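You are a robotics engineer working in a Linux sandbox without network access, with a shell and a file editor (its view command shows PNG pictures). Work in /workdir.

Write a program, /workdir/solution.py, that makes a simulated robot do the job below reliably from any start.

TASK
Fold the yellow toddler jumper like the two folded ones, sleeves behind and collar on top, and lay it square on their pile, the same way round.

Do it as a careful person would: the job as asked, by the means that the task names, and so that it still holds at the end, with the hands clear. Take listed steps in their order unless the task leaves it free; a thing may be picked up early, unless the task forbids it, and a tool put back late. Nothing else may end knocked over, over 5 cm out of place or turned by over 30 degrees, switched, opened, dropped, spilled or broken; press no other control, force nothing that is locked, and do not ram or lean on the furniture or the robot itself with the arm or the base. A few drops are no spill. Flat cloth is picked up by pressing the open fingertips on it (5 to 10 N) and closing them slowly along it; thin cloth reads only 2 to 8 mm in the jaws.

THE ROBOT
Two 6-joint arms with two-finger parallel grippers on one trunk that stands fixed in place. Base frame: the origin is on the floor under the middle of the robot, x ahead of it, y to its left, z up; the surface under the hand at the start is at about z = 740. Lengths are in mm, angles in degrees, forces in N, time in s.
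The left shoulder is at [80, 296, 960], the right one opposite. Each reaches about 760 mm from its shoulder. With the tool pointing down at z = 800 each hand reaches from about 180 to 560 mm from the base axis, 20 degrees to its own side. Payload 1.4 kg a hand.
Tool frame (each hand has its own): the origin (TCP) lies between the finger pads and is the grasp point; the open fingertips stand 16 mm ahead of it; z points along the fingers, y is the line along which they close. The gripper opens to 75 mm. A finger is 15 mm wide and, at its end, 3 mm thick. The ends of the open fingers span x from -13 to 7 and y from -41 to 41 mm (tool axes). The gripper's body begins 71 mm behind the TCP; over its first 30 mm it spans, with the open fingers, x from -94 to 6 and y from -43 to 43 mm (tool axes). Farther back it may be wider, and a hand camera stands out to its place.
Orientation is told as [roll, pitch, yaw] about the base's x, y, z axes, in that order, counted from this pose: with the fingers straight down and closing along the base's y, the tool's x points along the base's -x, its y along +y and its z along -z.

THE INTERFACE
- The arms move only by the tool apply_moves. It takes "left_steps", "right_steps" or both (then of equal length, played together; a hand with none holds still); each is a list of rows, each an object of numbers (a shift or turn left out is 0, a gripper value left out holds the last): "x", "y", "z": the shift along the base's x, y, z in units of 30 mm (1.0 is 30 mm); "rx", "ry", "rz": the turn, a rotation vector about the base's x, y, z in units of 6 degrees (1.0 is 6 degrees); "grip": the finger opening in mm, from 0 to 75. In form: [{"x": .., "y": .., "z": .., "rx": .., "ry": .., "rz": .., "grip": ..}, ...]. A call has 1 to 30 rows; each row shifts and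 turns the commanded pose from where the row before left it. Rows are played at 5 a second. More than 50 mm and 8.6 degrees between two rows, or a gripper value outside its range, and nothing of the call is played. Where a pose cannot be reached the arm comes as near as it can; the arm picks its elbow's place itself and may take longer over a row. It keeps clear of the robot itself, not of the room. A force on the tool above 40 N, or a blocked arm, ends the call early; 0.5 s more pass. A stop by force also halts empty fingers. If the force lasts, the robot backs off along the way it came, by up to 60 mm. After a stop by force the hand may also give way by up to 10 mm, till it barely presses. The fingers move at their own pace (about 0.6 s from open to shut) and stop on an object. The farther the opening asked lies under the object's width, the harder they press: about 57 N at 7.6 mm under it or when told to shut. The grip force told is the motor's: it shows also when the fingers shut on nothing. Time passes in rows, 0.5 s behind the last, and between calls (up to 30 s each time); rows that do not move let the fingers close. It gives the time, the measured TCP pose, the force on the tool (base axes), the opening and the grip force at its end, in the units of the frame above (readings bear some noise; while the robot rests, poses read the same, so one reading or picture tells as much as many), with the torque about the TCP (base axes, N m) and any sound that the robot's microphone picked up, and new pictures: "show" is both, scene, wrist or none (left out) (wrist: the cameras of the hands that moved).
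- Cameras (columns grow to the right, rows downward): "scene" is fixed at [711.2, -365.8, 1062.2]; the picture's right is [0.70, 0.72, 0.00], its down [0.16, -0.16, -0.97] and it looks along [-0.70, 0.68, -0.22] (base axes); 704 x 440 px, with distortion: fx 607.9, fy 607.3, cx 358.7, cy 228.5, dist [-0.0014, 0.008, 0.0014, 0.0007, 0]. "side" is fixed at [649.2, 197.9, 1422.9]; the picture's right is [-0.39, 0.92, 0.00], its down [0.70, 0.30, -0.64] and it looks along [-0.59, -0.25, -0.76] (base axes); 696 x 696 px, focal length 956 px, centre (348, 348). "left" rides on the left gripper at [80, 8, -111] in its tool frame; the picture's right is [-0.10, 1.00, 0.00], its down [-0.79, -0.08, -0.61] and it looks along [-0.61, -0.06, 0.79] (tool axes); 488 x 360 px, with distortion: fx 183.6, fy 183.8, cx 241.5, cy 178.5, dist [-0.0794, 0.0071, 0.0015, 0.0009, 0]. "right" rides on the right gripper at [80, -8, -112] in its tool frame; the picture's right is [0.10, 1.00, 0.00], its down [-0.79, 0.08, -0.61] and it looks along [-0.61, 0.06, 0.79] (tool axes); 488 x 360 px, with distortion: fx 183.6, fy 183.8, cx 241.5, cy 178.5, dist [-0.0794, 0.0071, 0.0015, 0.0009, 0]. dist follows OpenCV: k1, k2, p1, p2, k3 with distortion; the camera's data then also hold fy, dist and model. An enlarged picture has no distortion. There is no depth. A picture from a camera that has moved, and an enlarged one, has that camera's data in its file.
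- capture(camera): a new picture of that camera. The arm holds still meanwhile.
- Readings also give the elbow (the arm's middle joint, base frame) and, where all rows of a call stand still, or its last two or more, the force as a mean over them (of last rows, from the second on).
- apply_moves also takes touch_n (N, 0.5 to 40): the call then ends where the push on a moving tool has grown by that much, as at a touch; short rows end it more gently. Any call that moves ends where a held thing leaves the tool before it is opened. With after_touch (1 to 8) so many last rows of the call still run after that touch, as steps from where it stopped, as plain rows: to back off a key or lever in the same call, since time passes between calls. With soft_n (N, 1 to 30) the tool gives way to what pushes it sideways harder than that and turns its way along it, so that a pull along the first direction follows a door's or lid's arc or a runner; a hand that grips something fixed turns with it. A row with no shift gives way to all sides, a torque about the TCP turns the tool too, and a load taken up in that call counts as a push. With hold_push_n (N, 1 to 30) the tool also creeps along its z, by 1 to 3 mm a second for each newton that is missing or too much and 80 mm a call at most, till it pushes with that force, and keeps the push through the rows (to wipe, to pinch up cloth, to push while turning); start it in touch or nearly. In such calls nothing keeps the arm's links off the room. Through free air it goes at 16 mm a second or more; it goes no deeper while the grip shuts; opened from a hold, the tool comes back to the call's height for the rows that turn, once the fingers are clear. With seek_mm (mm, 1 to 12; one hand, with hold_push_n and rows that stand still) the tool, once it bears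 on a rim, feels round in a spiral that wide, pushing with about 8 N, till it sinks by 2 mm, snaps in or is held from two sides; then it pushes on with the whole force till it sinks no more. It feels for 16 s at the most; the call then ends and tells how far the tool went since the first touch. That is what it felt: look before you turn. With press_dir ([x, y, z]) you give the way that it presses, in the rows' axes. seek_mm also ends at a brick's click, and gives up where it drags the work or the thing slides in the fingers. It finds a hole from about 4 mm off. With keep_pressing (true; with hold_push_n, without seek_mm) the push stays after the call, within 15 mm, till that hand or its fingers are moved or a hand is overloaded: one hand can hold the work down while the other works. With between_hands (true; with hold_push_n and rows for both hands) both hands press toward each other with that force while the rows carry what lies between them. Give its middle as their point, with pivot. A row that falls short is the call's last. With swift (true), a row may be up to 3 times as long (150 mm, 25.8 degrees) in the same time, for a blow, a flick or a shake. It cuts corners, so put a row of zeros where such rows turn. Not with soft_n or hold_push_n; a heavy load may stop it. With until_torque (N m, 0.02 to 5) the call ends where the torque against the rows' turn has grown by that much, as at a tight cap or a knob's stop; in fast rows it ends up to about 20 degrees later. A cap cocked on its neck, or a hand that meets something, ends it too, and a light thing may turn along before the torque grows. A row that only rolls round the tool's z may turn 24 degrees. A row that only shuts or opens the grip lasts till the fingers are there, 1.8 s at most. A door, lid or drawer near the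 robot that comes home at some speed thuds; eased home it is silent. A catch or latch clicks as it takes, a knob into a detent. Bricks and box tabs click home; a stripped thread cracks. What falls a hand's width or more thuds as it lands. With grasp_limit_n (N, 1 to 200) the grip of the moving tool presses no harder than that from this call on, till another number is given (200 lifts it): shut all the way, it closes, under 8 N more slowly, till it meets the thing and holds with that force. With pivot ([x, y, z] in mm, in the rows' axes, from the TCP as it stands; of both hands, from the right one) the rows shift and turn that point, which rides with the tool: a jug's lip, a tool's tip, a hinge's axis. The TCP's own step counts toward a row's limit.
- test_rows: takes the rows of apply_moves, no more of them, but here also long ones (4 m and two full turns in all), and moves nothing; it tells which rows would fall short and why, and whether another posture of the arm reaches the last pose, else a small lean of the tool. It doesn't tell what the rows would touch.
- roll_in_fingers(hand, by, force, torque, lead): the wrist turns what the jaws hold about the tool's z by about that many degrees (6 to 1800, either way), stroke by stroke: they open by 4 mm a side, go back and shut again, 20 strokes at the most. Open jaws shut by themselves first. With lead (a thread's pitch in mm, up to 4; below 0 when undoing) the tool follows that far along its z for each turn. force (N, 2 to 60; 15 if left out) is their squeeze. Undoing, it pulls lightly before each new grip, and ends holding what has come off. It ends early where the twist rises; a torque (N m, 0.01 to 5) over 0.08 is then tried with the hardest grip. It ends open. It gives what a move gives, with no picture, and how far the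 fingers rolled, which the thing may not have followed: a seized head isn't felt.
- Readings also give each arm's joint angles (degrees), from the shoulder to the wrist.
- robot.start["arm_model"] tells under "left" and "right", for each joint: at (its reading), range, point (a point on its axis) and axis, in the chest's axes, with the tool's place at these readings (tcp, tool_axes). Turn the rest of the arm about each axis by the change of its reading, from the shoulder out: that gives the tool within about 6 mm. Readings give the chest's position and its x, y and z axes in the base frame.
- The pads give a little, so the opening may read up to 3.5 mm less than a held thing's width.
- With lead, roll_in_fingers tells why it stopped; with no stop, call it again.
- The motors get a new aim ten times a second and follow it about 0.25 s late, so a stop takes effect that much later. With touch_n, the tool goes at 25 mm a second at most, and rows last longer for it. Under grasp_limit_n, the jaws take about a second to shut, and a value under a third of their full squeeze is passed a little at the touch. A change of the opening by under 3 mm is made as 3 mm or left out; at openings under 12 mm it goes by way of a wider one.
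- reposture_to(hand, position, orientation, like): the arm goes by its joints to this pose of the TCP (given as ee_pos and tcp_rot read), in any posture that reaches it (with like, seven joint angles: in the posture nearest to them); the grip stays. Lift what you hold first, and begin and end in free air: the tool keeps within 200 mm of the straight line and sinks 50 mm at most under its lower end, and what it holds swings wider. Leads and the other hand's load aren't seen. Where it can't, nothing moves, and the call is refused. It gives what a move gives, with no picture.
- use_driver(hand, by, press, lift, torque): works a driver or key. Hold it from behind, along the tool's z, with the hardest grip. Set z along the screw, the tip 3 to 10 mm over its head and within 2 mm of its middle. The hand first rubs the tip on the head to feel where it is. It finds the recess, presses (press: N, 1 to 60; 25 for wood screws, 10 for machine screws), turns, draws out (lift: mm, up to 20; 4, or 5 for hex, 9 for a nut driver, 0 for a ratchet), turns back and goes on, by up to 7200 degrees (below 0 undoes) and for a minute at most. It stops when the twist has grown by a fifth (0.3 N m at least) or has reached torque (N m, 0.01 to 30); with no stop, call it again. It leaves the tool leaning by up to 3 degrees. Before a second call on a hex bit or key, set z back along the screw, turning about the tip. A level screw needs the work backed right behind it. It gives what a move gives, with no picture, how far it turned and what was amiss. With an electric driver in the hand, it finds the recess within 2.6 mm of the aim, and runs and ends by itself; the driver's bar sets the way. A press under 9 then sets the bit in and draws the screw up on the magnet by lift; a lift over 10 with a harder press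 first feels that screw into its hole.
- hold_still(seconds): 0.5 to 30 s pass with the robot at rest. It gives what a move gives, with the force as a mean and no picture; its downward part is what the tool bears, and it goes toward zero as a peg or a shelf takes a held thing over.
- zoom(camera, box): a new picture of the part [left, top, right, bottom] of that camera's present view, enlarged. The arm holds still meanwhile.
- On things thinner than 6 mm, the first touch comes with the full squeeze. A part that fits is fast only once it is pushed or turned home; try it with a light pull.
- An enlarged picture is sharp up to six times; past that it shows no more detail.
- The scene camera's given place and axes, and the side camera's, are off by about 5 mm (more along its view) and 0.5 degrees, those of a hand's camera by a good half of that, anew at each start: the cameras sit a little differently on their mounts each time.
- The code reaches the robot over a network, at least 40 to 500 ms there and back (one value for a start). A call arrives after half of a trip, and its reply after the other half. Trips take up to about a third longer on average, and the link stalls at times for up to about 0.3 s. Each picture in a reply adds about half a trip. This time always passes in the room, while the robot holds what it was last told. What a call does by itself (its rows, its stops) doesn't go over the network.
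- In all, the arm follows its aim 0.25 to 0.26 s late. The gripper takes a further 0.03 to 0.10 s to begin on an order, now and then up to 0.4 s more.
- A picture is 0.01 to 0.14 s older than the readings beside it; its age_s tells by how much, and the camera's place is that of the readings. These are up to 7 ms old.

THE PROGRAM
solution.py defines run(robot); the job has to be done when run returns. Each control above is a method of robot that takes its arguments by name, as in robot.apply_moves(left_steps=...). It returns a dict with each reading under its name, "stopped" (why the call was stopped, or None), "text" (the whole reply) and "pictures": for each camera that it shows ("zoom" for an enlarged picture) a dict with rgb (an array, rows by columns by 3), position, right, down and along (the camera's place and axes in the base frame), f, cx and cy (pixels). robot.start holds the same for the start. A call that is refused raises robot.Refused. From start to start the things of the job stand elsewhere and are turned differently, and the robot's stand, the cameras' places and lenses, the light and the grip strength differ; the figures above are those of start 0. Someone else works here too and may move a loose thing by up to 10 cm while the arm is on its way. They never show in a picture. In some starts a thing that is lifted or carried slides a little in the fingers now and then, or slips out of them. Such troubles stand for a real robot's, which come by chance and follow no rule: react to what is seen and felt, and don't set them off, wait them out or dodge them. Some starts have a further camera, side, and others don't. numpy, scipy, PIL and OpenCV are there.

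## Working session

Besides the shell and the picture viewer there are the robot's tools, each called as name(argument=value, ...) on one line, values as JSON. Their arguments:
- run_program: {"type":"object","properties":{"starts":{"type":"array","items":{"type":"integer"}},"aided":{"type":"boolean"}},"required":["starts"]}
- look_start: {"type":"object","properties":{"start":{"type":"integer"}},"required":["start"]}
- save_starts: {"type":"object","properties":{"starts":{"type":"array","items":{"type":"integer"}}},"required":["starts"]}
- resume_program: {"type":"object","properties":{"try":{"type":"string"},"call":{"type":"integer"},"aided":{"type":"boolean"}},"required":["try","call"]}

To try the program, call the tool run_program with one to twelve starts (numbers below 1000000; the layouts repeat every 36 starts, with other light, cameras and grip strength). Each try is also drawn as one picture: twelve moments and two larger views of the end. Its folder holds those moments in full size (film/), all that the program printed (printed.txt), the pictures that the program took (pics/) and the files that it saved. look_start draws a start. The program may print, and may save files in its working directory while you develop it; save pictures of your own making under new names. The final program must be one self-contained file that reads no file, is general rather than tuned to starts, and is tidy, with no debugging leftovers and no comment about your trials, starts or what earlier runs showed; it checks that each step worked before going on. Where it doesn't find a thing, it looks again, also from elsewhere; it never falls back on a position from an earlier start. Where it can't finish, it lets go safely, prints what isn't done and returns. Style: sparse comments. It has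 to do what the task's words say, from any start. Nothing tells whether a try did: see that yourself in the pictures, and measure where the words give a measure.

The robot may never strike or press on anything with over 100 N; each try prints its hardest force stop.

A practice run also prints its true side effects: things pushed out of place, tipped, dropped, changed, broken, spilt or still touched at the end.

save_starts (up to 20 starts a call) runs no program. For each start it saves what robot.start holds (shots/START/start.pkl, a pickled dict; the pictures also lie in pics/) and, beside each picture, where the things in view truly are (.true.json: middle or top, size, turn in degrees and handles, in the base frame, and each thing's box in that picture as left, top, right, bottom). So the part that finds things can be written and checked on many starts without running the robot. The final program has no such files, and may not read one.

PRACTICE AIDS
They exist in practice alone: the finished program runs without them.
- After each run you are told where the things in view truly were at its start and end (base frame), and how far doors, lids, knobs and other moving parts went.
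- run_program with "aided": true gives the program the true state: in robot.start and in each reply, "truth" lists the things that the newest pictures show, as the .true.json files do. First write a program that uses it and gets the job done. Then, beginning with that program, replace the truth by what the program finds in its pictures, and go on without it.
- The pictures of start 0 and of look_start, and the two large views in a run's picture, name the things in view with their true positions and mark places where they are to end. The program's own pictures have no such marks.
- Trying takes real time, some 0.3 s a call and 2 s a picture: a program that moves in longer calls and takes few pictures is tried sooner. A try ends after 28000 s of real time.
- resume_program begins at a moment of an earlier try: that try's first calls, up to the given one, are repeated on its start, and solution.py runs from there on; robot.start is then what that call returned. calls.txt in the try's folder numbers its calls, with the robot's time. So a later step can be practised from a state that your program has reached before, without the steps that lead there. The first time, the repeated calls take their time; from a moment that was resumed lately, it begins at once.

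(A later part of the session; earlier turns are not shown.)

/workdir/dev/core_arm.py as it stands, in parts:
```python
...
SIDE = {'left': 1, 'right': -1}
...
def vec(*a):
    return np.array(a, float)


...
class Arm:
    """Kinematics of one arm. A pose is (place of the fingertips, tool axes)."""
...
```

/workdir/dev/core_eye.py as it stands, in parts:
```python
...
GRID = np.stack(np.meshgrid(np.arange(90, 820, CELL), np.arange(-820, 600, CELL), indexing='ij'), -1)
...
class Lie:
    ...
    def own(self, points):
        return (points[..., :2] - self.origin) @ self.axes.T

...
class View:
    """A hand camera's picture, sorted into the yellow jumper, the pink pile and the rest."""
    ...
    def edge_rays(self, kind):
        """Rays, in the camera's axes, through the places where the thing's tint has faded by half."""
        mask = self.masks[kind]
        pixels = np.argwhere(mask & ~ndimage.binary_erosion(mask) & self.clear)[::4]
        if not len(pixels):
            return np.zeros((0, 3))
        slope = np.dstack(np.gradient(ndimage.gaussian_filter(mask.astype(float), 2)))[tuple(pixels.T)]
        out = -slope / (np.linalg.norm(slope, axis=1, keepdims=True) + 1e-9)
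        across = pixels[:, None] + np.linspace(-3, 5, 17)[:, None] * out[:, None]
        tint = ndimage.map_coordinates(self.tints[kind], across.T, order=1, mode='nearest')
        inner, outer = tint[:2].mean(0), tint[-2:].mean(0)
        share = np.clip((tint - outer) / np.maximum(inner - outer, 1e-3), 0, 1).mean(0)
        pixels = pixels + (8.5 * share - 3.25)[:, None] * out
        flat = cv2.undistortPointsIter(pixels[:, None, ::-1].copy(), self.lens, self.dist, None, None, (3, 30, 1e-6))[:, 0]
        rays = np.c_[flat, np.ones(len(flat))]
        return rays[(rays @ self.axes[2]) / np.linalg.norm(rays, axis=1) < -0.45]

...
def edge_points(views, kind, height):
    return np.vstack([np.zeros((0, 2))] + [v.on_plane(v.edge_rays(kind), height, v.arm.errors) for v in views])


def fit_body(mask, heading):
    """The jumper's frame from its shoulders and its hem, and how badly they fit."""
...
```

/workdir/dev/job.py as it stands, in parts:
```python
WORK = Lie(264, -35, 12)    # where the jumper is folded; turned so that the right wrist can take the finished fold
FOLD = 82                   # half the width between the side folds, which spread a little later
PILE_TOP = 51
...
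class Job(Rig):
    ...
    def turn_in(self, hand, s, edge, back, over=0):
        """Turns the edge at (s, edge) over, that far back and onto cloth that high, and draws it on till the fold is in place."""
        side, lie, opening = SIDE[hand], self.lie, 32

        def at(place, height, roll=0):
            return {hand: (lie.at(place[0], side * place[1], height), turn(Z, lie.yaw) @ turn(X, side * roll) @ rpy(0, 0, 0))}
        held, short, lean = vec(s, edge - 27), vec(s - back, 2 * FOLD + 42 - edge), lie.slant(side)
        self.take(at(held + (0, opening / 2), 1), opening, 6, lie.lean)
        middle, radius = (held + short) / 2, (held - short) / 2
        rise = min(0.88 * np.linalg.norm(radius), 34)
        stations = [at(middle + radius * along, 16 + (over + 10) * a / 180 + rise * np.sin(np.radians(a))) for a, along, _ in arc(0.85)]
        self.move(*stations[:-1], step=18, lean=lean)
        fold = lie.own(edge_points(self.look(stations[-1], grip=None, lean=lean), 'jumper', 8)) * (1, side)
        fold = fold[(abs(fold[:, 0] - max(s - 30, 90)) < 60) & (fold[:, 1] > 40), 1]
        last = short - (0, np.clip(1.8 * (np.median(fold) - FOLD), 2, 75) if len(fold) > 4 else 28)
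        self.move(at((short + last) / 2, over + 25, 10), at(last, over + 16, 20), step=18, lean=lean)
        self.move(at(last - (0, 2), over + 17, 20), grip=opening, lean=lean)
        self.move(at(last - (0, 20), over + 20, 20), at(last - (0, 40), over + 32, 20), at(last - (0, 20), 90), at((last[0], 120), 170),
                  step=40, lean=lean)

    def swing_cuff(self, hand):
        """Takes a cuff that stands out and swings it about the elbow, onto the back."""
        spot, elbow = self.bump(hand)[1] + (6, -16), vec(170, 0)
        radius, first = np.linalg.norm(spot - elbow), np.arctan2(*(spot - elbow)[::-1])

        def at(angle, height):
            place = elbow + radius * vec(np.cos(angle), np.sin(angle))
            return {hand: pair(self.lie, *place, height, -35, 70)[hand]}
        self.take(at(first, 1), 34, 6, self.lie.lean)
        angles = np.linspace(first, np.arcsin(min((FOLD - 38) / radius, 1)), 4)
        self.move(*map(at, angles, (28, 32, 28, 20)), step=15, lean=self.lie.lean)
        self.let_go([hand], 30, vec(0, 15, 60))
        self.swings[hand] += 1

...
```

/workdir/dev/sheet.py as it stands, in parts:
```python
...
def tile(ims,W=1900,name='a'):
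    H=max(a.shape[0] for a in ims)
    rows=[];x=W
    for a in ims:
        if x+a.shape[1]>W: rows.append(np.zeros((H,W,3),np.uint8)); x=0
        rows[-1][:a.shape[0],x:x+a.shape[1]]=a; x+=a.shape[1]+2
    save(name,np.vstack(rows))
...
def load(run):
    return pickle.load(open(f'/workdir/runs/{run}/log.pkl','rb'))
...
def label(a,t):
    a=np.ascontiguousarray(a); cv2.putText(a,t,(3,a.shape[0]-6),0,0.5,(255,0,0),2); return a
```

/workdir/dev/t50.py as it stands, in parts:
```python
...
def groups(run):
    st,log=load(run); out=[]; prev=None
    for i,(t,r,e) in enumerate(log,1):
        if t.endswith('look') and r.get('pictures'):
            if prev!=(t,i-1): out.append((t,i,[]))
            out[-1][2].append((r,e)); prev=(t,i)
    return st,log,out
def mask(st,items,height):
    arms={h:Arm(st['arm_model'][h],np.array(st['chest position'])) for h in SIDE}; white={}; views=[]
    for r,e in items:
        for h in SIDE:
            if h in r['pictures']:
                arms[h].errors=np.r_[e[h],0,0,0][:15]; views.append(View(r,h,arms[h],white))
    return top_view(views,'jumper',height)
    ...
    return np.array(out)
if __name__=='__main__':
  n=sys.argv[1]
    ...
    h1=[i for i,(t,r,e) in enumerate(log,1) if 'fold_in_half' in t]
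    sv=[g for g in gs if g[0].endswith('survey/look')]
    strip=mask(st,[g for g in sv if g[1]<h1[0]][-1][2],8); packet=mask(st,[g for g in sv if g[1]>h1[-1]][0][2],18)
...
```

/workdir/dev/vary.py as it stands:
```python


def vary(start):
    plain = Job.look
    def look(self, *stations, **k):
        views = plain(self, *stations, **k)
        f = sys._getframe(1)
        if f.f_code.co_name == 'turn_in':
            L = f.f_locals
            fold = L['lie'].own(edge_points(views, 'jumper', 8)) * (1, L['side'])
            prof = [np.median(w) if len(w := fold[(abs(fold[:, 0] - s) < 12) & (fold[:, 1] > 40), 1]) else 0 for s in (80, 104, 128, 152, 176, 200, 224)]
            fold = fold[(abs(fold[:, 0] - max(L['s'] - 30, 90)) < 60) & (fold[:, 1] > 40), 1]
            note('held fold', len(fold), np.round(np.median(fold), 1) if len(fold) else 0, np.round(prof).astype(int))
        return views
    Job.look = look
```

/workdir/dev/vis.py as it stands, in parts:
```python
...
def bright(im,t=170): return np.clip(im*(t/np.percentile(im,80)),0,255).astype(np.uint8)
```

View /workdir/v/a.png

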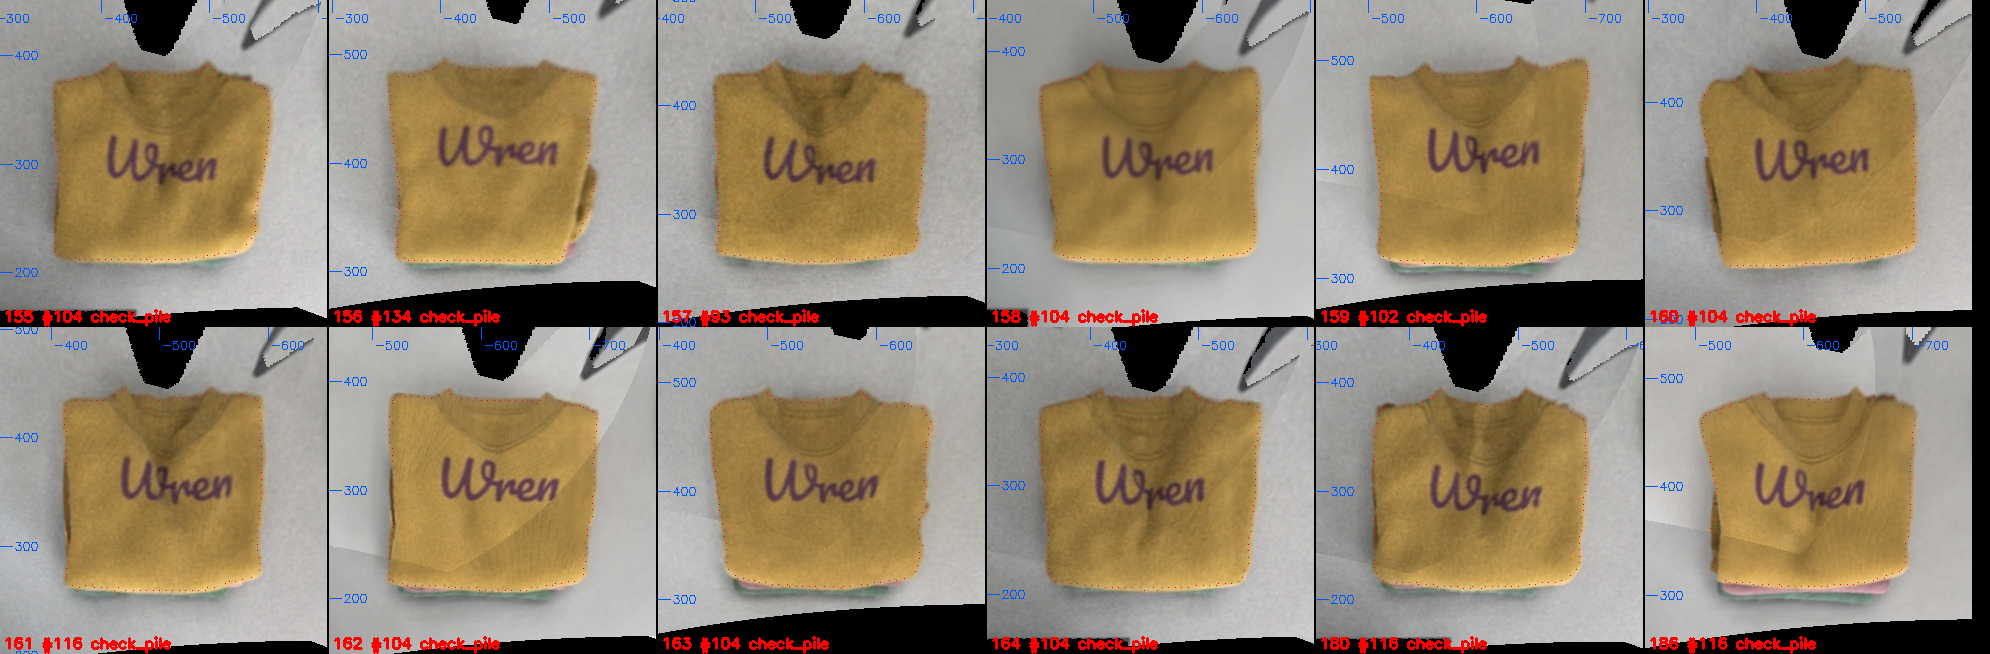

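View /workdir/v/c.png

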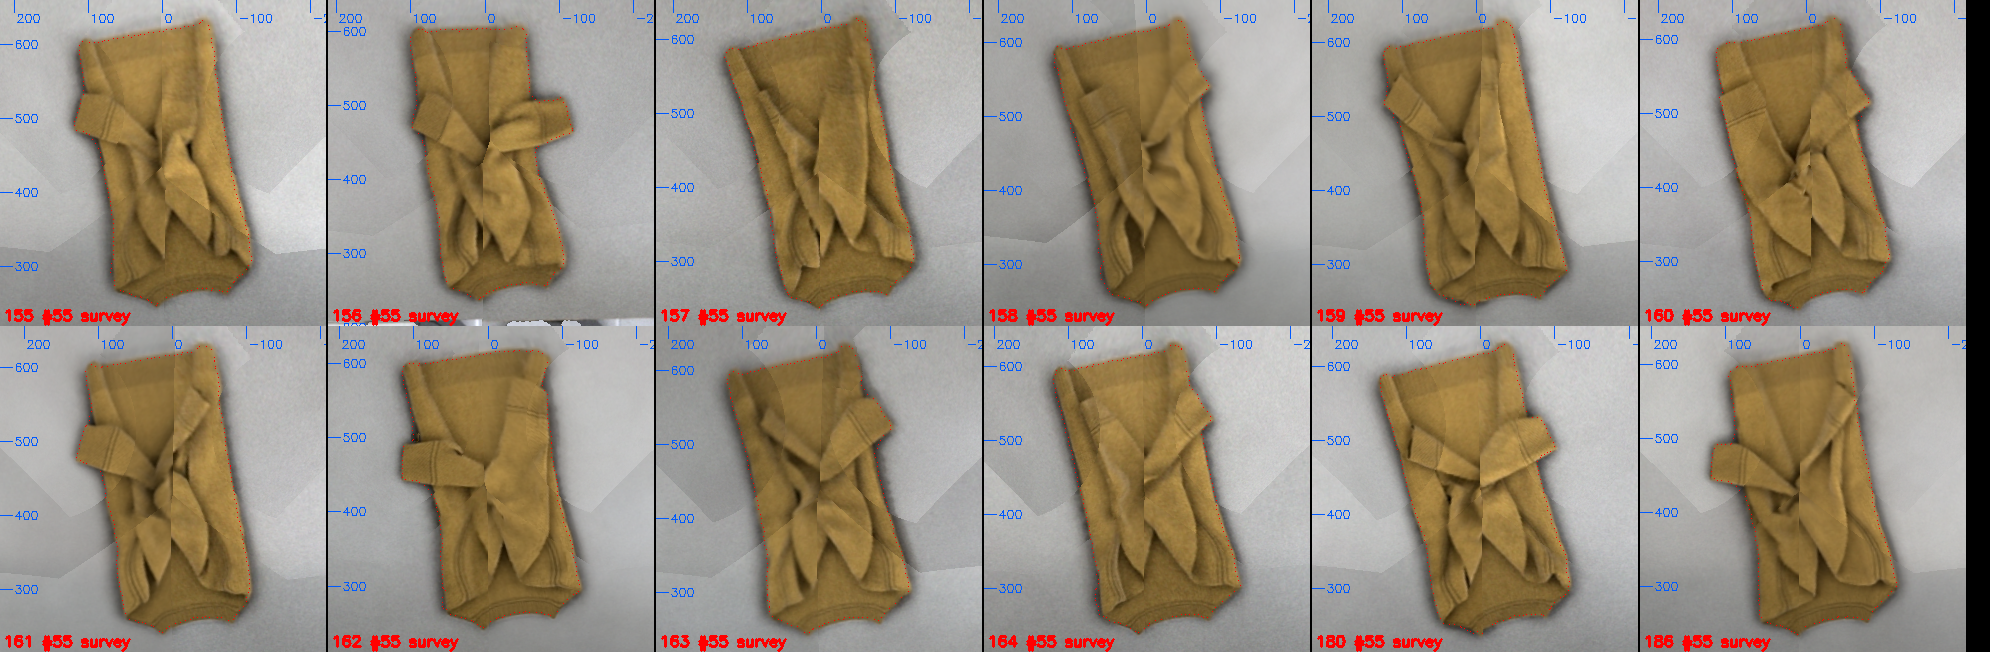

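```bash
cd /workdir/dev; cat > t54.py <<'E'
import sys
from sheet import load,tile,label,bright
exec(open('core_arm.py').read()+open('core_eye.py').read())
ims=[]
for s in sys.argv[2].split(','):
    st,log=load(f'{sys.argv[1]}_start{s}'); arms={h:Arm(st['arm_model'][h],np.array(st['chest position'])) for h in SIDE}
    for t,r,e in log:
        if t.endswith('turn_in/look'):
            for h in r['pictures']:
                arms[h].errors=e[h]; v=View(r,h,arms[h],dict(r['job']['white'])); a=bright(r['pictures'][h]['rgb'],150).copy()
                m=v.masks['jumper']; rim=m&~ndimage.binary_erosion(m); a[rim&v.clear]=(0,255,0); a[rim&~v.clear]=(255,0,0); a[~v.known]=a[~v.known]*0.5+(0,0,90)
                ims.append(label(a,s+h))
tile(ims,1990)
E
python3 t54.py 035 156,157,162,164,161,186; python3 tv.py 035 156 survey:1,survey:2,survey:3,survey:6,survey:7 230 1.17 7 c && mv ../v/a.png ../v/b.png;  python3 t54.py 035 156,157,162,164,161,186
```

```text
Traceback (most recent call last):
  File "/workdir/dev/t54.py", line 13, in <module>
    tile(ims,1990)
    ~~~~^^^^^^^^^^
  File "/workdir/dev/sheet.py", line 16, in tile
    H=max(a.shape[0] for a in ims)
ValueError: max() iterable argument is empty
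Traceback (most recent call last):
  File "/workdir/dev/t54.py", line 13, in <module>
    tile(ims,1990)
    ~~~~^^^^^^^^^^
  File "/workdir/dev/sheet.py", line 16, in tile
    H=max(a.shape[0] for a in ims)
ValueError: max() iterable argument is empty
```

View /workdir/v/a.png

```text
The path /workdir/v/a.png does not exist. Please provide a valid path.
```

View /workdir/v/b.png

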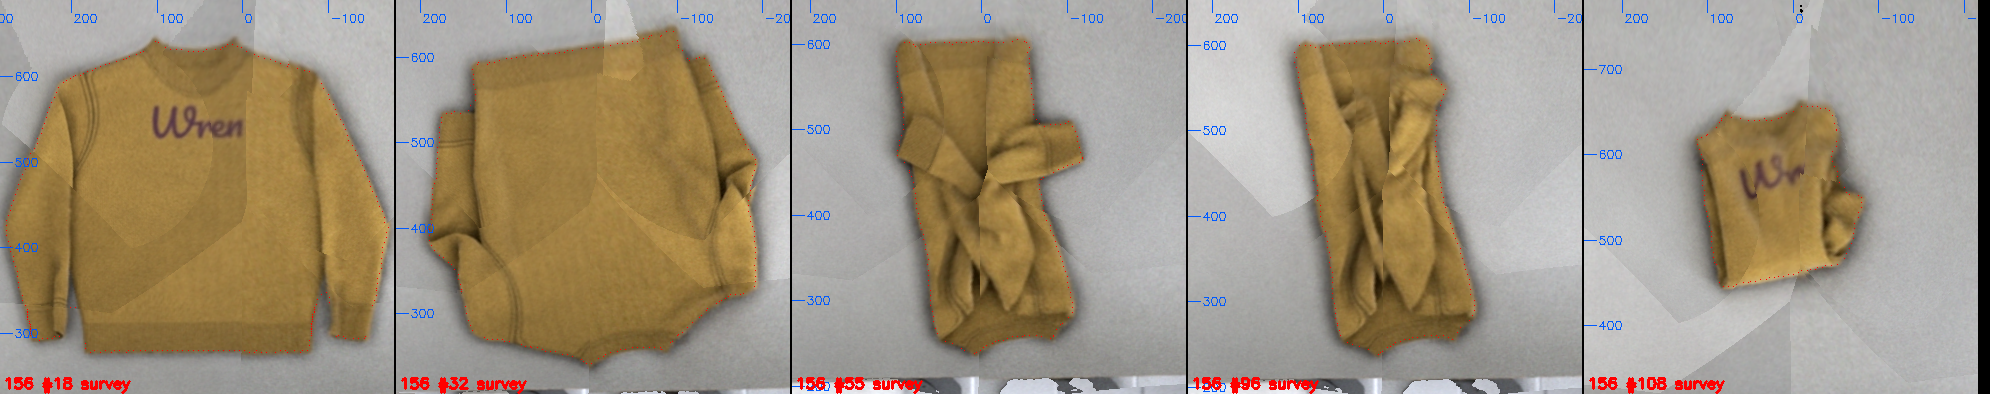

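```bash
cd /workdir/dev; sed -i "s#t.endswith('turn_in/look')#'turn_in/look' in t#" t54.py; python3 t54.py 035 156,157,162,164,161,186
```

```text
(no output)
```

View /workdir/v/a.png

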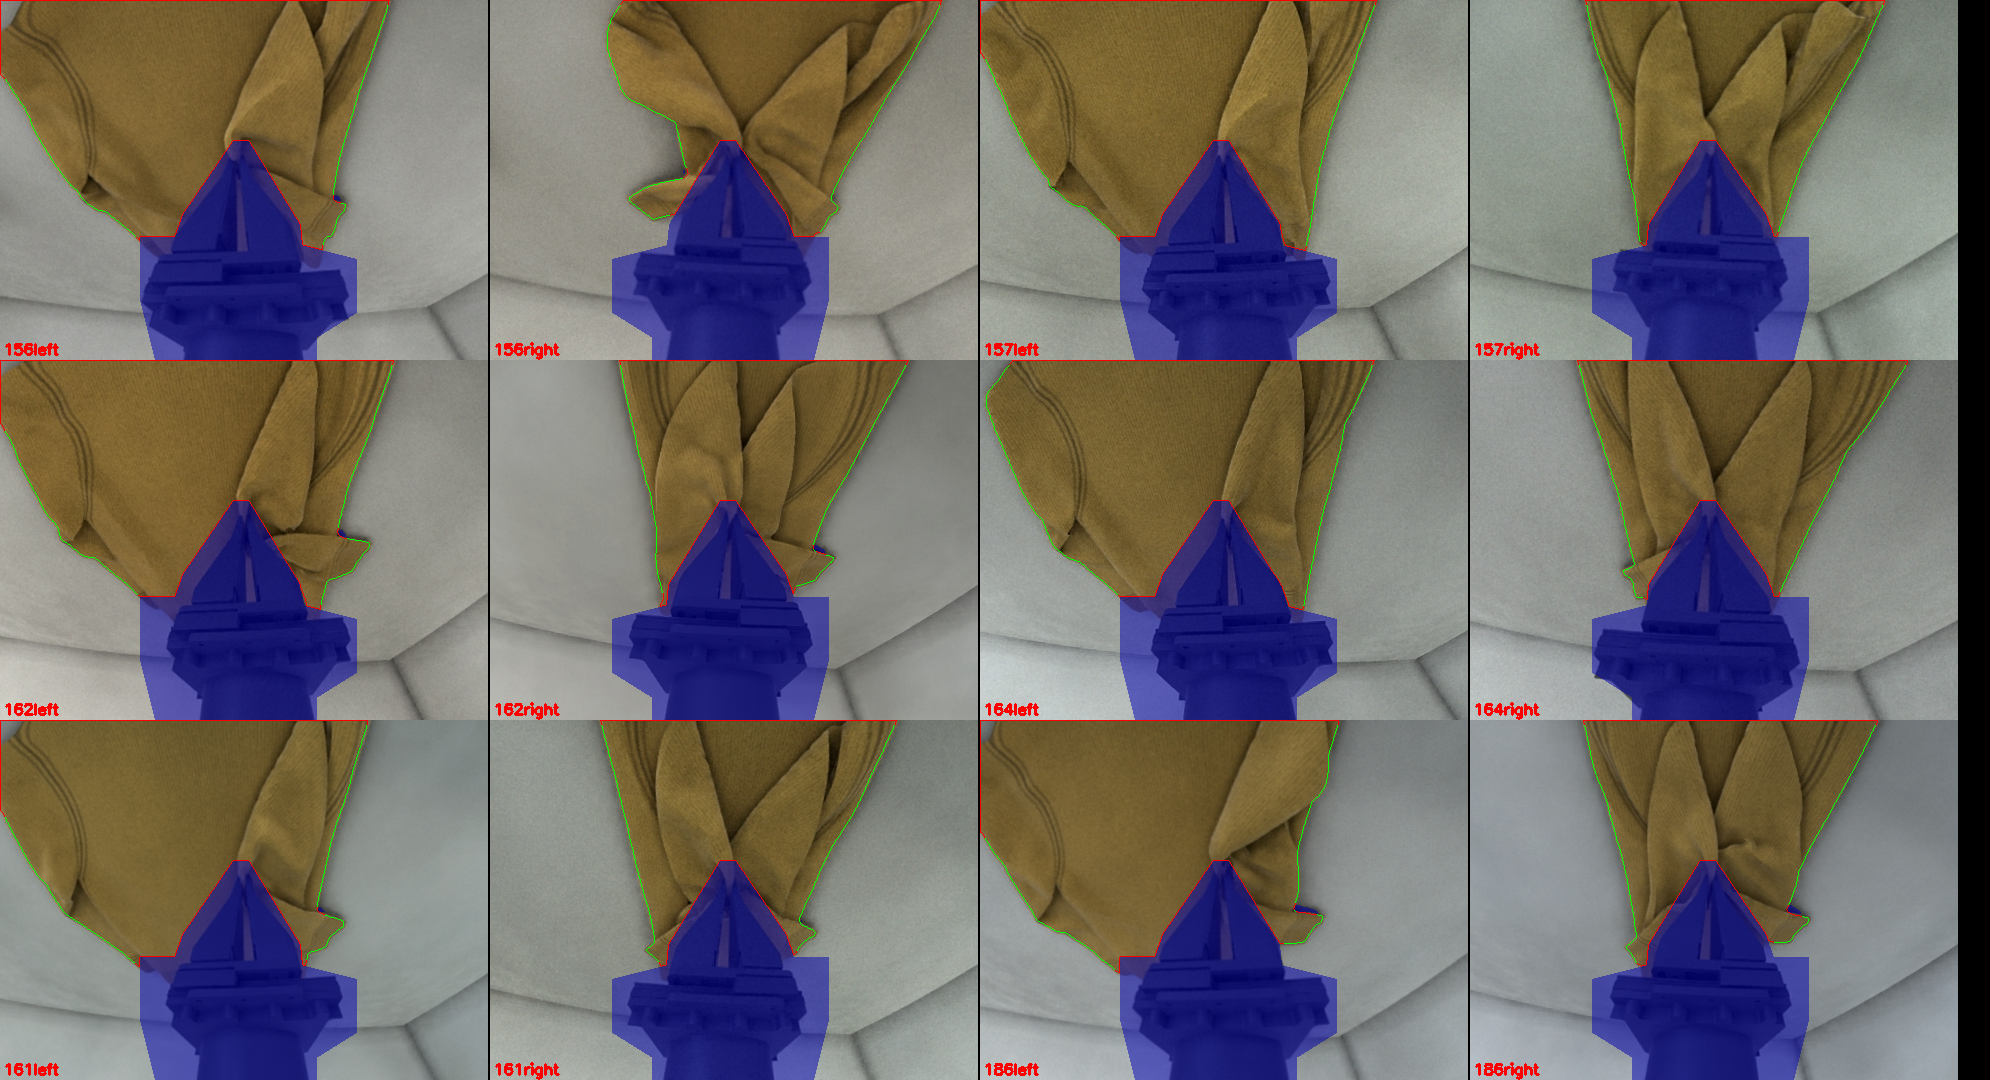

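```bash
cd /workdir/dev; cp job.py job_035.py; cp core_eye.py core_eye_035.py
python3 - <<'E'
s=open('core_eye.py').read()
s=s.replace("pixels = np.argwhere(mask & ~ndimage.binary_erosion(mask) & self.clear)[::4]","pixels = np.random.default_rng(0).permutation(np.argwhere(mask & ~ndimage.binary_erosion(mask) & self.clear))[::4]")
open('core_eye.py','w').write(s)
s=open('job.py').read()
s=s.replace("FOLD = 82                   # half the width between the side folds, which spread a little later","FOLD = 84                   # half the width between the side folds, which spread a little later")
s=s.replace("vec(s - back, 2 * FOLD + 42 - edge)","vec(s - back, 2 * FOLD + 46 - edge)")
s=s.replace("""        fold = fold[(abs(fold[:, 0] - max(s - 30, 90)) < 60) & (fold[:, 1] > 40), 1]
        last = short - (0, np.clip(1.8 * (np.median(fold) - FOLD), 2, 75) if len(fold) > 4 else 28)
""","""        fold = fold[(abs(fold[:, 0] - max(s - 15, 80)) < 45) & (fold[:, 1] > 40), 1]
        excess = np.percentile(fold, 10) + 6 - FOLD if len(fold) > 4 else 14
        last = short - (0, 2 * np.clip(excess, 1, 30))
""")
s=s.replace("min((FOLD - 38) / radius, 1)","min((FOLD - 40) / radius, 1)")
open('job.py','w').write(s)
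s=open('vary.py').read()
s=s.replace("max(L['s'] - 30, 90)) < 60","max(L['s'] - 15, 80)) < 45").replace("np.median(fold), 1)","np.percentile(fold, 10), 1)")
open('vary.py','w').write(s)
E
cat > t55.py <<'E'
import sys,re
from sheet import load
exec(open('core_arm.py').read()+open('core_eye.py').read())
exec(open('t50.py').read().split("if __name__")[0].split("core_eye.py').read())")[1])
for s in sys.argv[2].split(','):
    st,log,gs=groups(f'{sys.argv[1]}_start{s}'); arms={h:Arm(st['arm_model'][h],np.array(st['chest position'])) for h in SIDE}
    first=[i for i,(t,r,e) in enumerate(log,1) if 'turn_in' in t]; sv=[g for g in gs if g[0].endswith('survey/look')]
    lie,_=fit_body(mask(st,[g for g in sv if g[1]<first[0]][-1][2],5),12)
    B=lie.own(GRID[mask(st,[g for g in sv if g[1]>first[0]][0][2],8)]); o=[]
    for t,r,e in log:
        if 'turn_in/look' in t:
            for h in r['pictures']:
                arms[h].errors=e[h]; v=View(r,h,arms[h],dict(r['job']['white'])); g=SIDE[h]
                f=lie.own(edge_points([v],'jumper',8))*(1,g); a=f[(abs(f[:,0]-165)<45)&(f[:,1]>40),1]; b=f[(abs(f[:,0]-150)<60)&(f[:,1]>40),1]
                o.append('%s n %d p10 %.1f med %.1f final %.0f'%(h,len(a),np.percentile(a,10),np.median(b),np.median([(g*B[abs(B[:,0]-x)<3,1]).max() for x in range(100,205,10)])))
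    print(s,lie.numbers.round(1),o)
E
python3 t55.py 035 155,156,157,158,159,160,161,162,163,164,180,186
```

```text
Traceback (most recent call last):
  File "/workdir/dev/t55.py", line 8, in <module>
    lie,_=fit_body(mask(st,[g for g in sv if g[1]<first[0]][-1][2],5),12)
                           ~~~~~~~~~~~~~~~~~~~~~~~~~~~~~~~~^^^^
IndexError: list index out of range
```

```bash
cd /workdir/dev; ls; cat build.sh final.sh; wc -l core_arm.py core_eye.py core_rig.py job.py
```

```text
build.sh
cal3.pkl
cal4.py
cal5.py
cal6.pkl
cal6.py
cal7.py
calib2.py
calib3.py
calib_an.py
clear.py
core_arm.py
core_arm_025.py
core_eye.py
core_eye_012.py
core_eye_018.py
core_eye_025.py
core_eye_028.py
core_eye_035.py
core_rig.py
core_rig_018.py
core_rig_025.py
core_rig_027.py
core_rig_028.py
core_rig_030.py
core_rig_034.py
corner.npy
corner.pkl
crop.py
design.py
devproxy.py
devwrap.py
devwrap_030.py
dry.py
e1.py
e2.py
e3.py
e4.py
e5.py
e6.py
e7.py
ecommon.py
fake.py
fakeres.py
final.sh
hang.py
job.py
job_012.py
job_014.py
job_016.py
job_017.py
job_018.py
job_025.py
job_027.py
job_028.py
job_029.py
job_030.py
job_031.py
job_032.py
job_033.py
job_034.py
job_035.py
kin.py
lib0.py
lib1.py
look.py
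old_core_rig.py
pv.py
rep.sh
res.sh
sheet.py
sides.npy
sides_030.pkl
sides_031.pkl
sides_033.pkl
sides_034.pkl
sol_018.py
state.py
states
t1.py
t10.py
t11.py
t12.py
t13.py
t14.py
t15.py
t16.py
t17.py
t18.py
t19.py
t2.py
t20.py
t21.py
t22.py
t23.py
t24.py
t25.py
t26.py
t27.py
t28.py
t29.py
t3.py
t30.py
t31.py
t32.py
t33.py
t34.py
t35.py
t36.py
t37.py
t38.py
t39.py
t4.py
t40.py
t41.py
t42.py
t43.py
t44.py
t45.py
t46.py
t47.py
t48.py
t49.py
t5.py
t50.py
t51.py
t52.py
t53.py
t54.py
t55.py
t6.py
t7.py
t8.py
t9.py
tl.py
tops.py
tv.py
vary.py
vary_032.py
views.pkl
views6.pkl
vis.py
x1.py
x2.py
x3.py
x4.py
x5.py
xtail.py
#!/bin/sh
cd /workdir/dev; cat core_arm.py core_eye.py core_rig.py job.py devwrap.py vary.py > ../solution.py
#!/bin/sh
cd /workdir/dev; cat core_arm.py core_eye.py core_rig.py job.py > ../solution.py
  127 core_arm.py
  228 core_eye.py
  158 core_rig.py
  365 job.py
  878 total
```

```bash
cd /workdir/dev; cat job.py
```

```text
WORK = Lie(264, -35, 12)    # where the jumper is folded; turned so that the right wrist can take the finished fold
FOLD = 84                   # half the width between the side folds, which spread a little later
PILE_TOP = 51


def arc(flat):
    """Stations of a half circle that is flattened to this share at its top: (degrees, along, up)."""
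    for a in (25, 55, 90, 125, 155, 180):
        k = 1 - (1 - flat) * np.sin(np.radians(a))
        yield a, k * np.cos(np.radians(a)), k * np.sin(np.radians(a))


def edgewise(frame, s, height, tilt, opening=0):
    """The right hand with its far finger's long edge level across this frame, at s."""
    R = turn(Z, frame.yaw) @ turn(Y, -tilt) @ turn(X, 38) @ rpy(0, 0, -90)
    return {'right': (frame.at(s, 57, height) - opening / 2 * R[:, 1], R)}


def parked(hand):
    return {hand: (vec(330, SIDE[hand] * 285, TABLE + 170), rpy(0, 0, -SIDE[hand] * 10))}


class Job(Rig):
    def __init__(self, robot):
        super().__init__(robot)
        self.misses, self.swings = 0, dict.fromkeys(SIDE, 0)

    def survey(self, height):
        """Maps the jumper from above; height is that of its edges over the table."""
        stations = [pair(BASE, *a) for a in ((330, 125, 205), (455, 200, 190), (505, 115, 150, -14, 40))]
        views = self.look(*stations[::1 if self.aim['left'][0][0] < 440 else -1])
        self.mask, self.height = top_view(views, 'jumper', height), height
        if area(self.mask) < 15000:
            views += self.look(*[pair(BASE, 430, 250, 260, 0, yaw) for yaw in (-40, 40)])
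            self.mask = top_view(views, 'jumper', height)
        if area(self.mask) < 15000:
            raise Failed('the jumper is not to be seen')
        return views

    def refit(self, height, slack):
        """Maps the jumper again, and follows it if it has shifted by more than the slack."""
        self.survey(height)
        lie, miss = fit_body(self.mask, self.lie.heading)
        if miss > 6:
            raise Failed('the jumper lies rumpled')
        if np.linalg.norm(lie.at(0, 130) - self.lie.at(0, 130)) + 2 * abs(lie.heading - self.lie.heading) > slack:
            self.lie = lie

    def edge(self, hand, s, span=7):
        """How far the jumper reaches out on this hand's side, about s below the collar's top."""
        own = self.lie.own(GRID[self.mask])
        return (SIDE[hand] * own[abs(own[:, 0] - s) < span, 1]).max(initial=0)

    def widest(self, hand, first, last):
        return max((self.edge(hand, s), s) for s in range(first, last + 1, 5))

    def bump(self, hand):
        """The highest bump on the lower half of this hand's side: its height and its place."""
        along = np.arange(100, 350, 5)
        edges = np.array([self.edge(hand, s, 4) for s in along])
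        heights = (edges - ndimage.grey_opening(edges, 15, mode='nearest')) * (along > 190) * (along < 325)
        crest = heights >= heights.max() - 5
        return heights.max(), vec(along[crest].mean(), edges[crest].max())

    def approach(self, poses, opening, lean):
        """Goes to these poses over the jumper and makes sure that its edges there still lie as mapped."""
        views = self.look({**parked('left'), **parked('right'), **poses}, grip=opening, lean=lean)
        points = edge_points(views, 'jumper', self.height)
        points = points[cKDTree([p[:2] for p, _ in poses.values()]).query(points)[0] < 190]
        if len(points) >= 10 and np.median(cKDTree(rim_of(self.mask)).query(points)[0]) > 16:
            raise Stopped('the jumper has moved')

    def take(self, spots, opening, force, lean):
        spots = {h: (p, self.arms[h].leaned(p, R, lean)) for h, (p, R) in spots.items()}
        self.approach(raised(spots, 70), opening, lean)
        harder, self.misses = min(self.misses, 2), self.misses + 1
        if not self.pinch(spots, opening, force + harder, lean):
            raise Stopped('the fingers closed on nothing')
        self.misses = 0

    def until(self, step, worked, tries=6):
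        """Repeats a step until a look shows that it has worked, and tells whether it has."""
        for _ in range(tries):
            try:
                step()
            except Stopped as stop:
                print(f'{step.__name__} was cut short: {stop}')
                self.set_down()
            if worked():
                return True
        return False

    def find_jumper(self):
        """Finds the spread jumper, and the errors of arms and cameras from its outline."""
        for _ in range(3):
            views = self.survey(2)
            line = Lie(0, np.clip(GRID[self.mask][:, 1].mean(), -50, 50), 0)
            views += self.look(*[pair(line, *a) for a in (
                (365, 135, 160, -30, 0), (280, 200, 100, 10, -30), (400, 200, 100, -30, 45),
                (400, 170, 100, 0, 90), (540, 125, 150, -40, 90), (600, 120, 110, -40, 0))])
            middle = GRID[top_view(views, 'jumper', 2)].mean(0)
            lie = fit_lie(edge_points(views, 'jumper', 4), Lie(*middle + (185, 0), 180))
            self.lie, miss = calibrate(views, lie, list(self.arms.values()))
            self.mask, self.first_views = top_view(views, 'jumper', 2), views
            if miss < 2.5:
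                return True
        return False

    def outspread(self):
        return [h for h in SIDE if self.edge(h, 240, 60) > 295]

    def sleeves_in(self):
        """Turns each outspread sleeve over, so that it lies along the side."""
        hands, spot, crease_top, angle = self.outspread(), vec(236, 355), vec(44, 156), 23.5
        across = vec(-np.sin(np.radians(angle)), np.cos(np.radians(angle)))
        radius = (spot - crease_top) @ across - 14
        middle = spot - (radius + 14) * across

        def at(place, height, tilt=0):
            return {h: pose for h, pose in pair(self.lie, *place, height, 0, angle, tilt).items() if h in hands}
        self.take(at(spot, 1), 34, 6, -Y)
        self.move(*[at(middle + radius * along * across, 14 + radius * up, min(a / 5, 20)) for a, along, up in arc(0.85)], step=30)
        self.move(at(middle - (radius + 2) * across, 15, 20), grip=34)
        last = middle - (radius + 12) * across
        self.move(at(last, 22, 20), at(last - (10, 0), 50, 20), at(last - (70, 0), 100), step=30)

    def sleeves_are_in(self):
        self.refit(4, 25)
        return not self.outspread()

    def turn_over(self):
        """Lifts the jumper by its shoulders and lays it down toward the robot, on its face."""
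        s, w = 49, 134
        self.take(pair(self.lie, s, w, 1, -38, 65), 36, 6, -Y)
        x, y = self.lie.at(s, 0)[:2]
        self.lie, taut = WORK, w + 3
        rising = ((25, 80), (90, 190), (130, 300), (130, 390))
        self.move(*[pair(Lie(0, y, 0), min(x + dx, 710), taut, z, -40, 65) for dx, z in rising], step=35, lean=-Y)

        def lead(*stations, **options):
            self.move(*[pair(WORK, s, taut, *rest) for s, *rest in stations], lean=WORK.lean, **options)
        lead((425, 395, -40, 65, -52), (445, 385, -40, 65, -54), step=25, rest=5)
        lead((445, 360, -40, 65, -51), (405, 325, -40, 65, -38), (320, 270, -40, 65, -14), (205, 175, -40, 65), (125, 85, -33, 75), step=25)
        lead((65, 30, -25, 88), (45, 12, -25, 88), step=25)
        lead((44, 13, -25, 88), grip=30)
        lead((30, 13, -25, 88), (13, 22, -25, 88), (20, 80, -25, 88), step=15)    # strokes the collar flat

    def is_turned_over(self):
        self.refit(5, 0)
        return abs(self.lie.heading) < 90

    def turn_in(self, hand, s, edge, back, over=0):
        """Turns the edge at (s, edge) over, that far back and onto cloth that high, and draws it on till the fold is in place."""
        side, lie, opening = SIDE[hand], self.lie, 32

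        def at(place, height, roll=0):
            return {hand: (lie.at(place[0], side * place[1], height), turn(Z, lie.yaw) @ turn(X, side * roll) @ rpy(0, 0, 0))}
        held, short, lean = vec(s, edge - 27), vec(s - back, 2 * FOLD + 46 - edge), lie.slant(side)
        self.take(at(held + (0, opening / 2), 1), opening, 6, lie.lean)
        middle, radius = (held + short) / 2, (held - short) / 2
        rise = min(0.88 * np.linalg.norm(radius), 34)
        stations = [at(middle + radius * along, 16 + (over + 10) * a / 180 + rise * np.sin(np.radians(a))) for a, along, _ in arc(0.85)]
        self.move(*stations[:-1], step=18, lean=lean)
        fold = lie.own(edge_points(self.look(stations[-1], grip=None, lean=lean), 'jumper', 8)) * (1, side)
        fold = fold[(abs(fold[:, 0] - max(s - 15, 80)) < 45) & (fold[:, 1] > 40), 1]
        excess = np.percentile(fold, 10) + 6 - FOLD if len(fold) > 4 else 14
        last = short - (0, 2 * np.clip(excess, 1, 30))
        self.move(at((short + last) / 2, over + 25, 10), at(last, over + 16, 20), step=18, lean=lean)
        self.move(at(last - (0, 2), over + 17, 20), grip=opening, lean=lean)
        self.move(at(last - (0, 20), over + 20, 20), at(last - (0, 40), over + 32, 20), at(last - (0, 20), 90), at((last[0], 120), 170),
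                  step=40, lean=lean)

    def swing_cuff(self, hand):
        """Takes a cuff that stands out and swings it about the elbow, onto the back."""
        spot, elbow = self.bump(hand)[1] + (6, -16), vec(170, 0)
        radius, first = np.linalg.norm(spot - elbow), np.arctan2(*(spot - elbow)[::-1])

        def at(angle, height):
            place = elbow + radius * vec(np.cos(angle), np.sin(angle))
            return {hand: pair(self.lie, *place, height, -35, 70)[hand]}
        self.take(at(first, 1), 34, 6, self.lie.lean)
        angles = np.linspace(first, np.arcsin(min((FOLD - 40) / radius, 1)), 4)
        self.move(*map(at, angles, (28, 32, 28, 20)), step=15, lean=self.lie.lean)
        self.let_go([hand], 30, vec(0, 15, 60))
        self.swings[hand] += 1

    def flaw(self, hand):
        """What still stands out on this hand's side: the whole side, the cuff, the shoulder or nothing."""
        if self.edge(hand, 170, 15) > 150:
            return 'side'
        if self.bump(hand)[0] > 8.5 + 5 * self.swings[hand]:
            return 'cuff'
        if self.edge(hand, 70, 45) > 122:
            return 'shoulder'
        return None

    def sides_in(self):
        """Turns the sides with the sleeves onto the back, or tucks in what still stands out."""
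        for hand, over in zip(SIDE, (0, 7)):
            flaw = self.flaw(hand)
            if flaw == 'side':
                edge, s = self.widest(hand, 160, 180)
                self.turn_in(hand, s, edge, 14, over)
            elif flaw == 'cuff':
                self.swing_cuff(hand)
            elif flaw == 'shoulder':
                edge, s = self.widest(hand, 30, 110)
                self.turn_in(hand, s, edge, 0)

    def sides_are_in(self):
        self.refit(8, 15)
        return not any(map(self.flaw, SIDE))

    def fold_sides(self):
        return self.until(self.sides_in, self.sides_are_in) or 'side' not in map(self.flaw, SIDE)

    def fold_in_half(self):
        """Lays the shoulders beyond the hem and a little to the left: lifting by the fold draws them back."""
        frame, w, beyond, ends = Box(self.mask).centre, 65, 32, {'left': 8, 'right': -2}
        own = frame.own(GRID[self.mask])
        spots = {h: 15 + own[abs(own[:, 1] - side * w) < 4, 0].min() for h, side in SIDE.items()}
        hem = np.median([own[abs(own[:, 1] - v) < 4, 0].max() for v in range(-60, 61, 10)])
        line = (own[:, 0].min() + hem + beyond) / 2

        def at(a, along, up, base=8, tilt=0):
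            return {h: pair(frame, line - (line - s) * along, w + ends[h] * a / 180, base + a / 9 + (line - s) * up,
                            -33 - a / 26, 97 - a / 11, tilt)[h] for h, s in spots.items()}
        self.move(pair(frame, -120, 110, 120, -25, 70), grip=36)
        self.take(at(0, 1, 0, base=3, tilt=-7), 36, 7, frame.lean)
        self.move(*[at(*station) for station in arc(0.88)], step=25, lean=frame.lean)
        self.let_go(SIDE, 30, vec(0, 25, 70))

    def is_halved(self):
        self.survey(18)
        return Box(self.mask).size.max() < 260

    def find_pile(self):
        """Measures the pile from above, beginning where the first views showed it."""
        self.move(parked('left'))
        views = self.first_views
        for x, y in ((400, -400), (330, -600), (480, -550), (330, -450)):
            for _ in range(2):
                mask = top_view(views, 'pile', 42)
                if area(mask) < 3000:
                    break
                middle = GRID[mask].mean(0)
                views = self.look(*[{'right': (BASE.at(*middle + shift, z), rpy(0, 0, yaw))}
                                    for shift, z, yaw in (((-20, 20), 230, 0), ((-50, 50), 150, -30))])
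                self.pile = pile_in(views)
                if self.pile and np.linalg.norm(self.pile.centre.origin - middle) < 60:
                    return True
            views = self.look({'right': (BASE.at(x, y, 250), rpy(0, 0, -30))})
        return False

    def clamp_fold(self):
        """Shuts the fingers' long edges on the fold and lifts it, so that the jumper hangs flat."""
        self.bite = bite = self.bites.pop(0)
        packet, tilt, wide = Box(self.mask), 8, bite + 21
        frame = Lie(*packet.centre.at(-packet.size[0] / 2, 0)[:2], packet.centre.yaw + 4)

        def press(height, share, opening):
            tip, R = edgewise(frame, bite, height, tilt, opening)['right']
            return {'right': self.arms['right'].pressing(tip, R, 7 * share, 57 * frame.lean)}, opening
        self.move({**parked('left'), **edgewise(frame, bite, 120, tilt + 15, wide)}, grip=wide, lean=frame.lean)
        self.approach(edgewise(frame, bite, 60, tilt, wide), wide, frame.lean)
        self.play([press(z, share, wide) for z, share in ((42, 0), (32, 0), (23, 0.1), (16, 0.3), (13, 0.6), (12, 1), (12, 1))])
        with suppress(Dropped):
            self.play([press(12, 1, w) for w in (*np.linspace(wide, 13, 8)[1:], 0, 0, 0)])
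        if not 3 < self.state['right_grip_width'] < 15:
            self.play([press(12, 0.5, w) for w in (30, 45, wide)])
            self.move(edgewise(frame, bite, 70, tilt, wide), step=15, lean=frame.lean)
            raise Stopped('the fingers did not shut evenly on the fold')
        self.move(*[edgewise(frame, bite + s, *rest) for s, *rest in ((5, 45, 20), (40, 120, 35), (50, 250, 42))], step=25, lean=frame.lean)

    def is_picked_up(self):
        if not self.holds('right') and not self.is_halved():
            raise Failed('the jumper has come unfolded')
        return self.holds('right')

    def pick_up(self):
        self.bites = [45, 38, 45, 35]
        return self.until(self.clamp_fold, self.is_picked_up, len(self.bites))

    def carry_to_pile(self):
        """Takes the hanging jumper to the pile and makes sure that the pile is still there."""
        for _ in range(3):
            frame, lean = self.pile.centre, self.pile.centre.slant(1)
            self.move(edgewise(frame, 115, 255, 42), step=30, lean=lean)
            points = edge_points(self.look(edgewise(frame, 115, 255, 42), grip=None, lean=lean), 'pile', 40)
            if len(points) > 20 and np.percentile(abs(self.pile.beyond(points)), 80) < 12:
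                return self.holds('right')
            self.pile = pile_in(self.look(*[edgewise(frame, s, 340, 25) for s in (130, 30)], grip=None, lean=lean)) or self.pile
        raise Failed('the pile is not to be seen')

    def lay_on_pile(self):
        """Lets the jumper hang just beyond the pile and draws its fold across to the near edge."""
        frame = Lie(*self.pile.centre.at(0, 1)[:2], self.pile.centre.yaw)
        shorter = 0.57 * (self.bite - 35)
        held, low = shorter - 75, PILE_TOP + 14

        def lead(*stations):
            self.move(*[edgewise(frame, *station) for station in stations], step=15, lean=frame.slant(1))

        def opened(tilt, opening):
            return edgewise(frame, held, low + opening * np.sin(np.radians(tilt)), tilt, opening)
        endings = [(tilt, wide) for wide in (50, 36) for tilt in (30, 22, 15, 8)]
        tilt, wide = next(((t, w) for t, w in endings if self.possible('right', opened(t, w + 8)['right'], w)), (4, 30))
        lead((120, 228 - shorter, 45), (114, 196 - shorter, 45), (68, 178 - shorter, 42), (20, 148 - shorter / 2, 25 + tilt / 2))
        lead((held + 48, 108, 10 + tilt * 0.8), (held + 12, 76, tilt), (held, low, tilt))
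        with suppress(Stopped):
            self.play([(opened(tilt, w), w) for w in np.linspace(18, wide, 4)])
        self.rise('right', 140, wide)
        self.pat_flat()
        return self.lies_square()

    def pat_flat(self):
        pile, arm, opening = self.pile.centre, self.arms['right'], 56
        way = ((48, 0), (36, 0), (26, 0.1), (18, 0.4), (14, 0.7), (12, 1), (12, 1), (14, 0.5), (22, 0.1), (40, 0), (65, 0))
        for spot in ((32, -25), (32, 25), (-30, 25), (-30, -25)):
            frames = [Lie(*pile.at(*spot)[:2], pile.yaw - twist) for twist in (0, 20, 40)]
            for frame in frames:
                tip, R = edgewise(frame, opening / 2, PILE_TOP, 0, opening)['right']
                if all(arm.reaches(tip + z * Z, R) for z in (5, 65)) and self.possible('right', (tip + 65 * Z - 8 * X, R), opening):
                    try:
                        self.move({'right': (tip + 65 * Z, R)}, grip=opening, lean=frame.slant(1))
                        self.play([({'right': arm.pressing(tip + z * Z, R, 8 * share, 57 * frame.lean)}, opening) for z, share in way])
                    except Failed:
                        self.rise('right', 140, opening)
                    break
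        self.rise('right', 160, opening)

    def lies_square(self):
        pile = self.pile.centre
        stations = [{'right': (pile.at(*place), rpy(0, 0, yaw))} for *place, yaw in ((-10, 20, 250, 0), (50, 20, 220, -20))]
        mask = top_view(self.look(*stations, grip=75), 'jumper', PILE_TOP + 17)
        if area(mask) < 10000:
            raise Failed('the jumper does not lie on the pile')
        box = Box(mask)
        corners = np.array([box.centre.at(*box.size * (a, b) / 2) for a in (-1, 1) for b in (-1, 1)])
        edges = self.pile.size / 2 + 6    # the pile's rounded edges look shorter than they are
        return abs(abs(pile.own(corners)) - edges).max() < 25 and box.sticks_out < 18


def run(robot):
    job = Job(robot)
    stages = [('finding the spread jumper', job.find_jumper),
              ('turning the sleeves in', lambda: job.until(job.sleeves_in, job.sleeves_are_in)),
              ('turning the jumper over', lambda: job.until(job.turn_over, job.is_turned_over)),
              ('folding the sides back', job.fold_sides),
              ('folding it in half', lambda: job.until(job.fold_in_half, job.is_halved)),
              ('finding the pile', job.find_pile),
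              ('picking it up', job.pick_up),
              ('carrying it to the pile', job.carry_to_pile),
              ('laying it square on the pile', job.lay_on_pile)]
    for n, (name, stage) in enumerate(stages):
        try:
            if not stage():
                raise Failed(f'{name} did not work')
        except (Failed, ValueError, robot.Refused) as failure:
            job.set_down()
            print(f'Gave up: {failure}. Not done:', '; '.join(name for name, _ in stages[n:]))
            return
    print('The jumper lies folded on the pile.')
```

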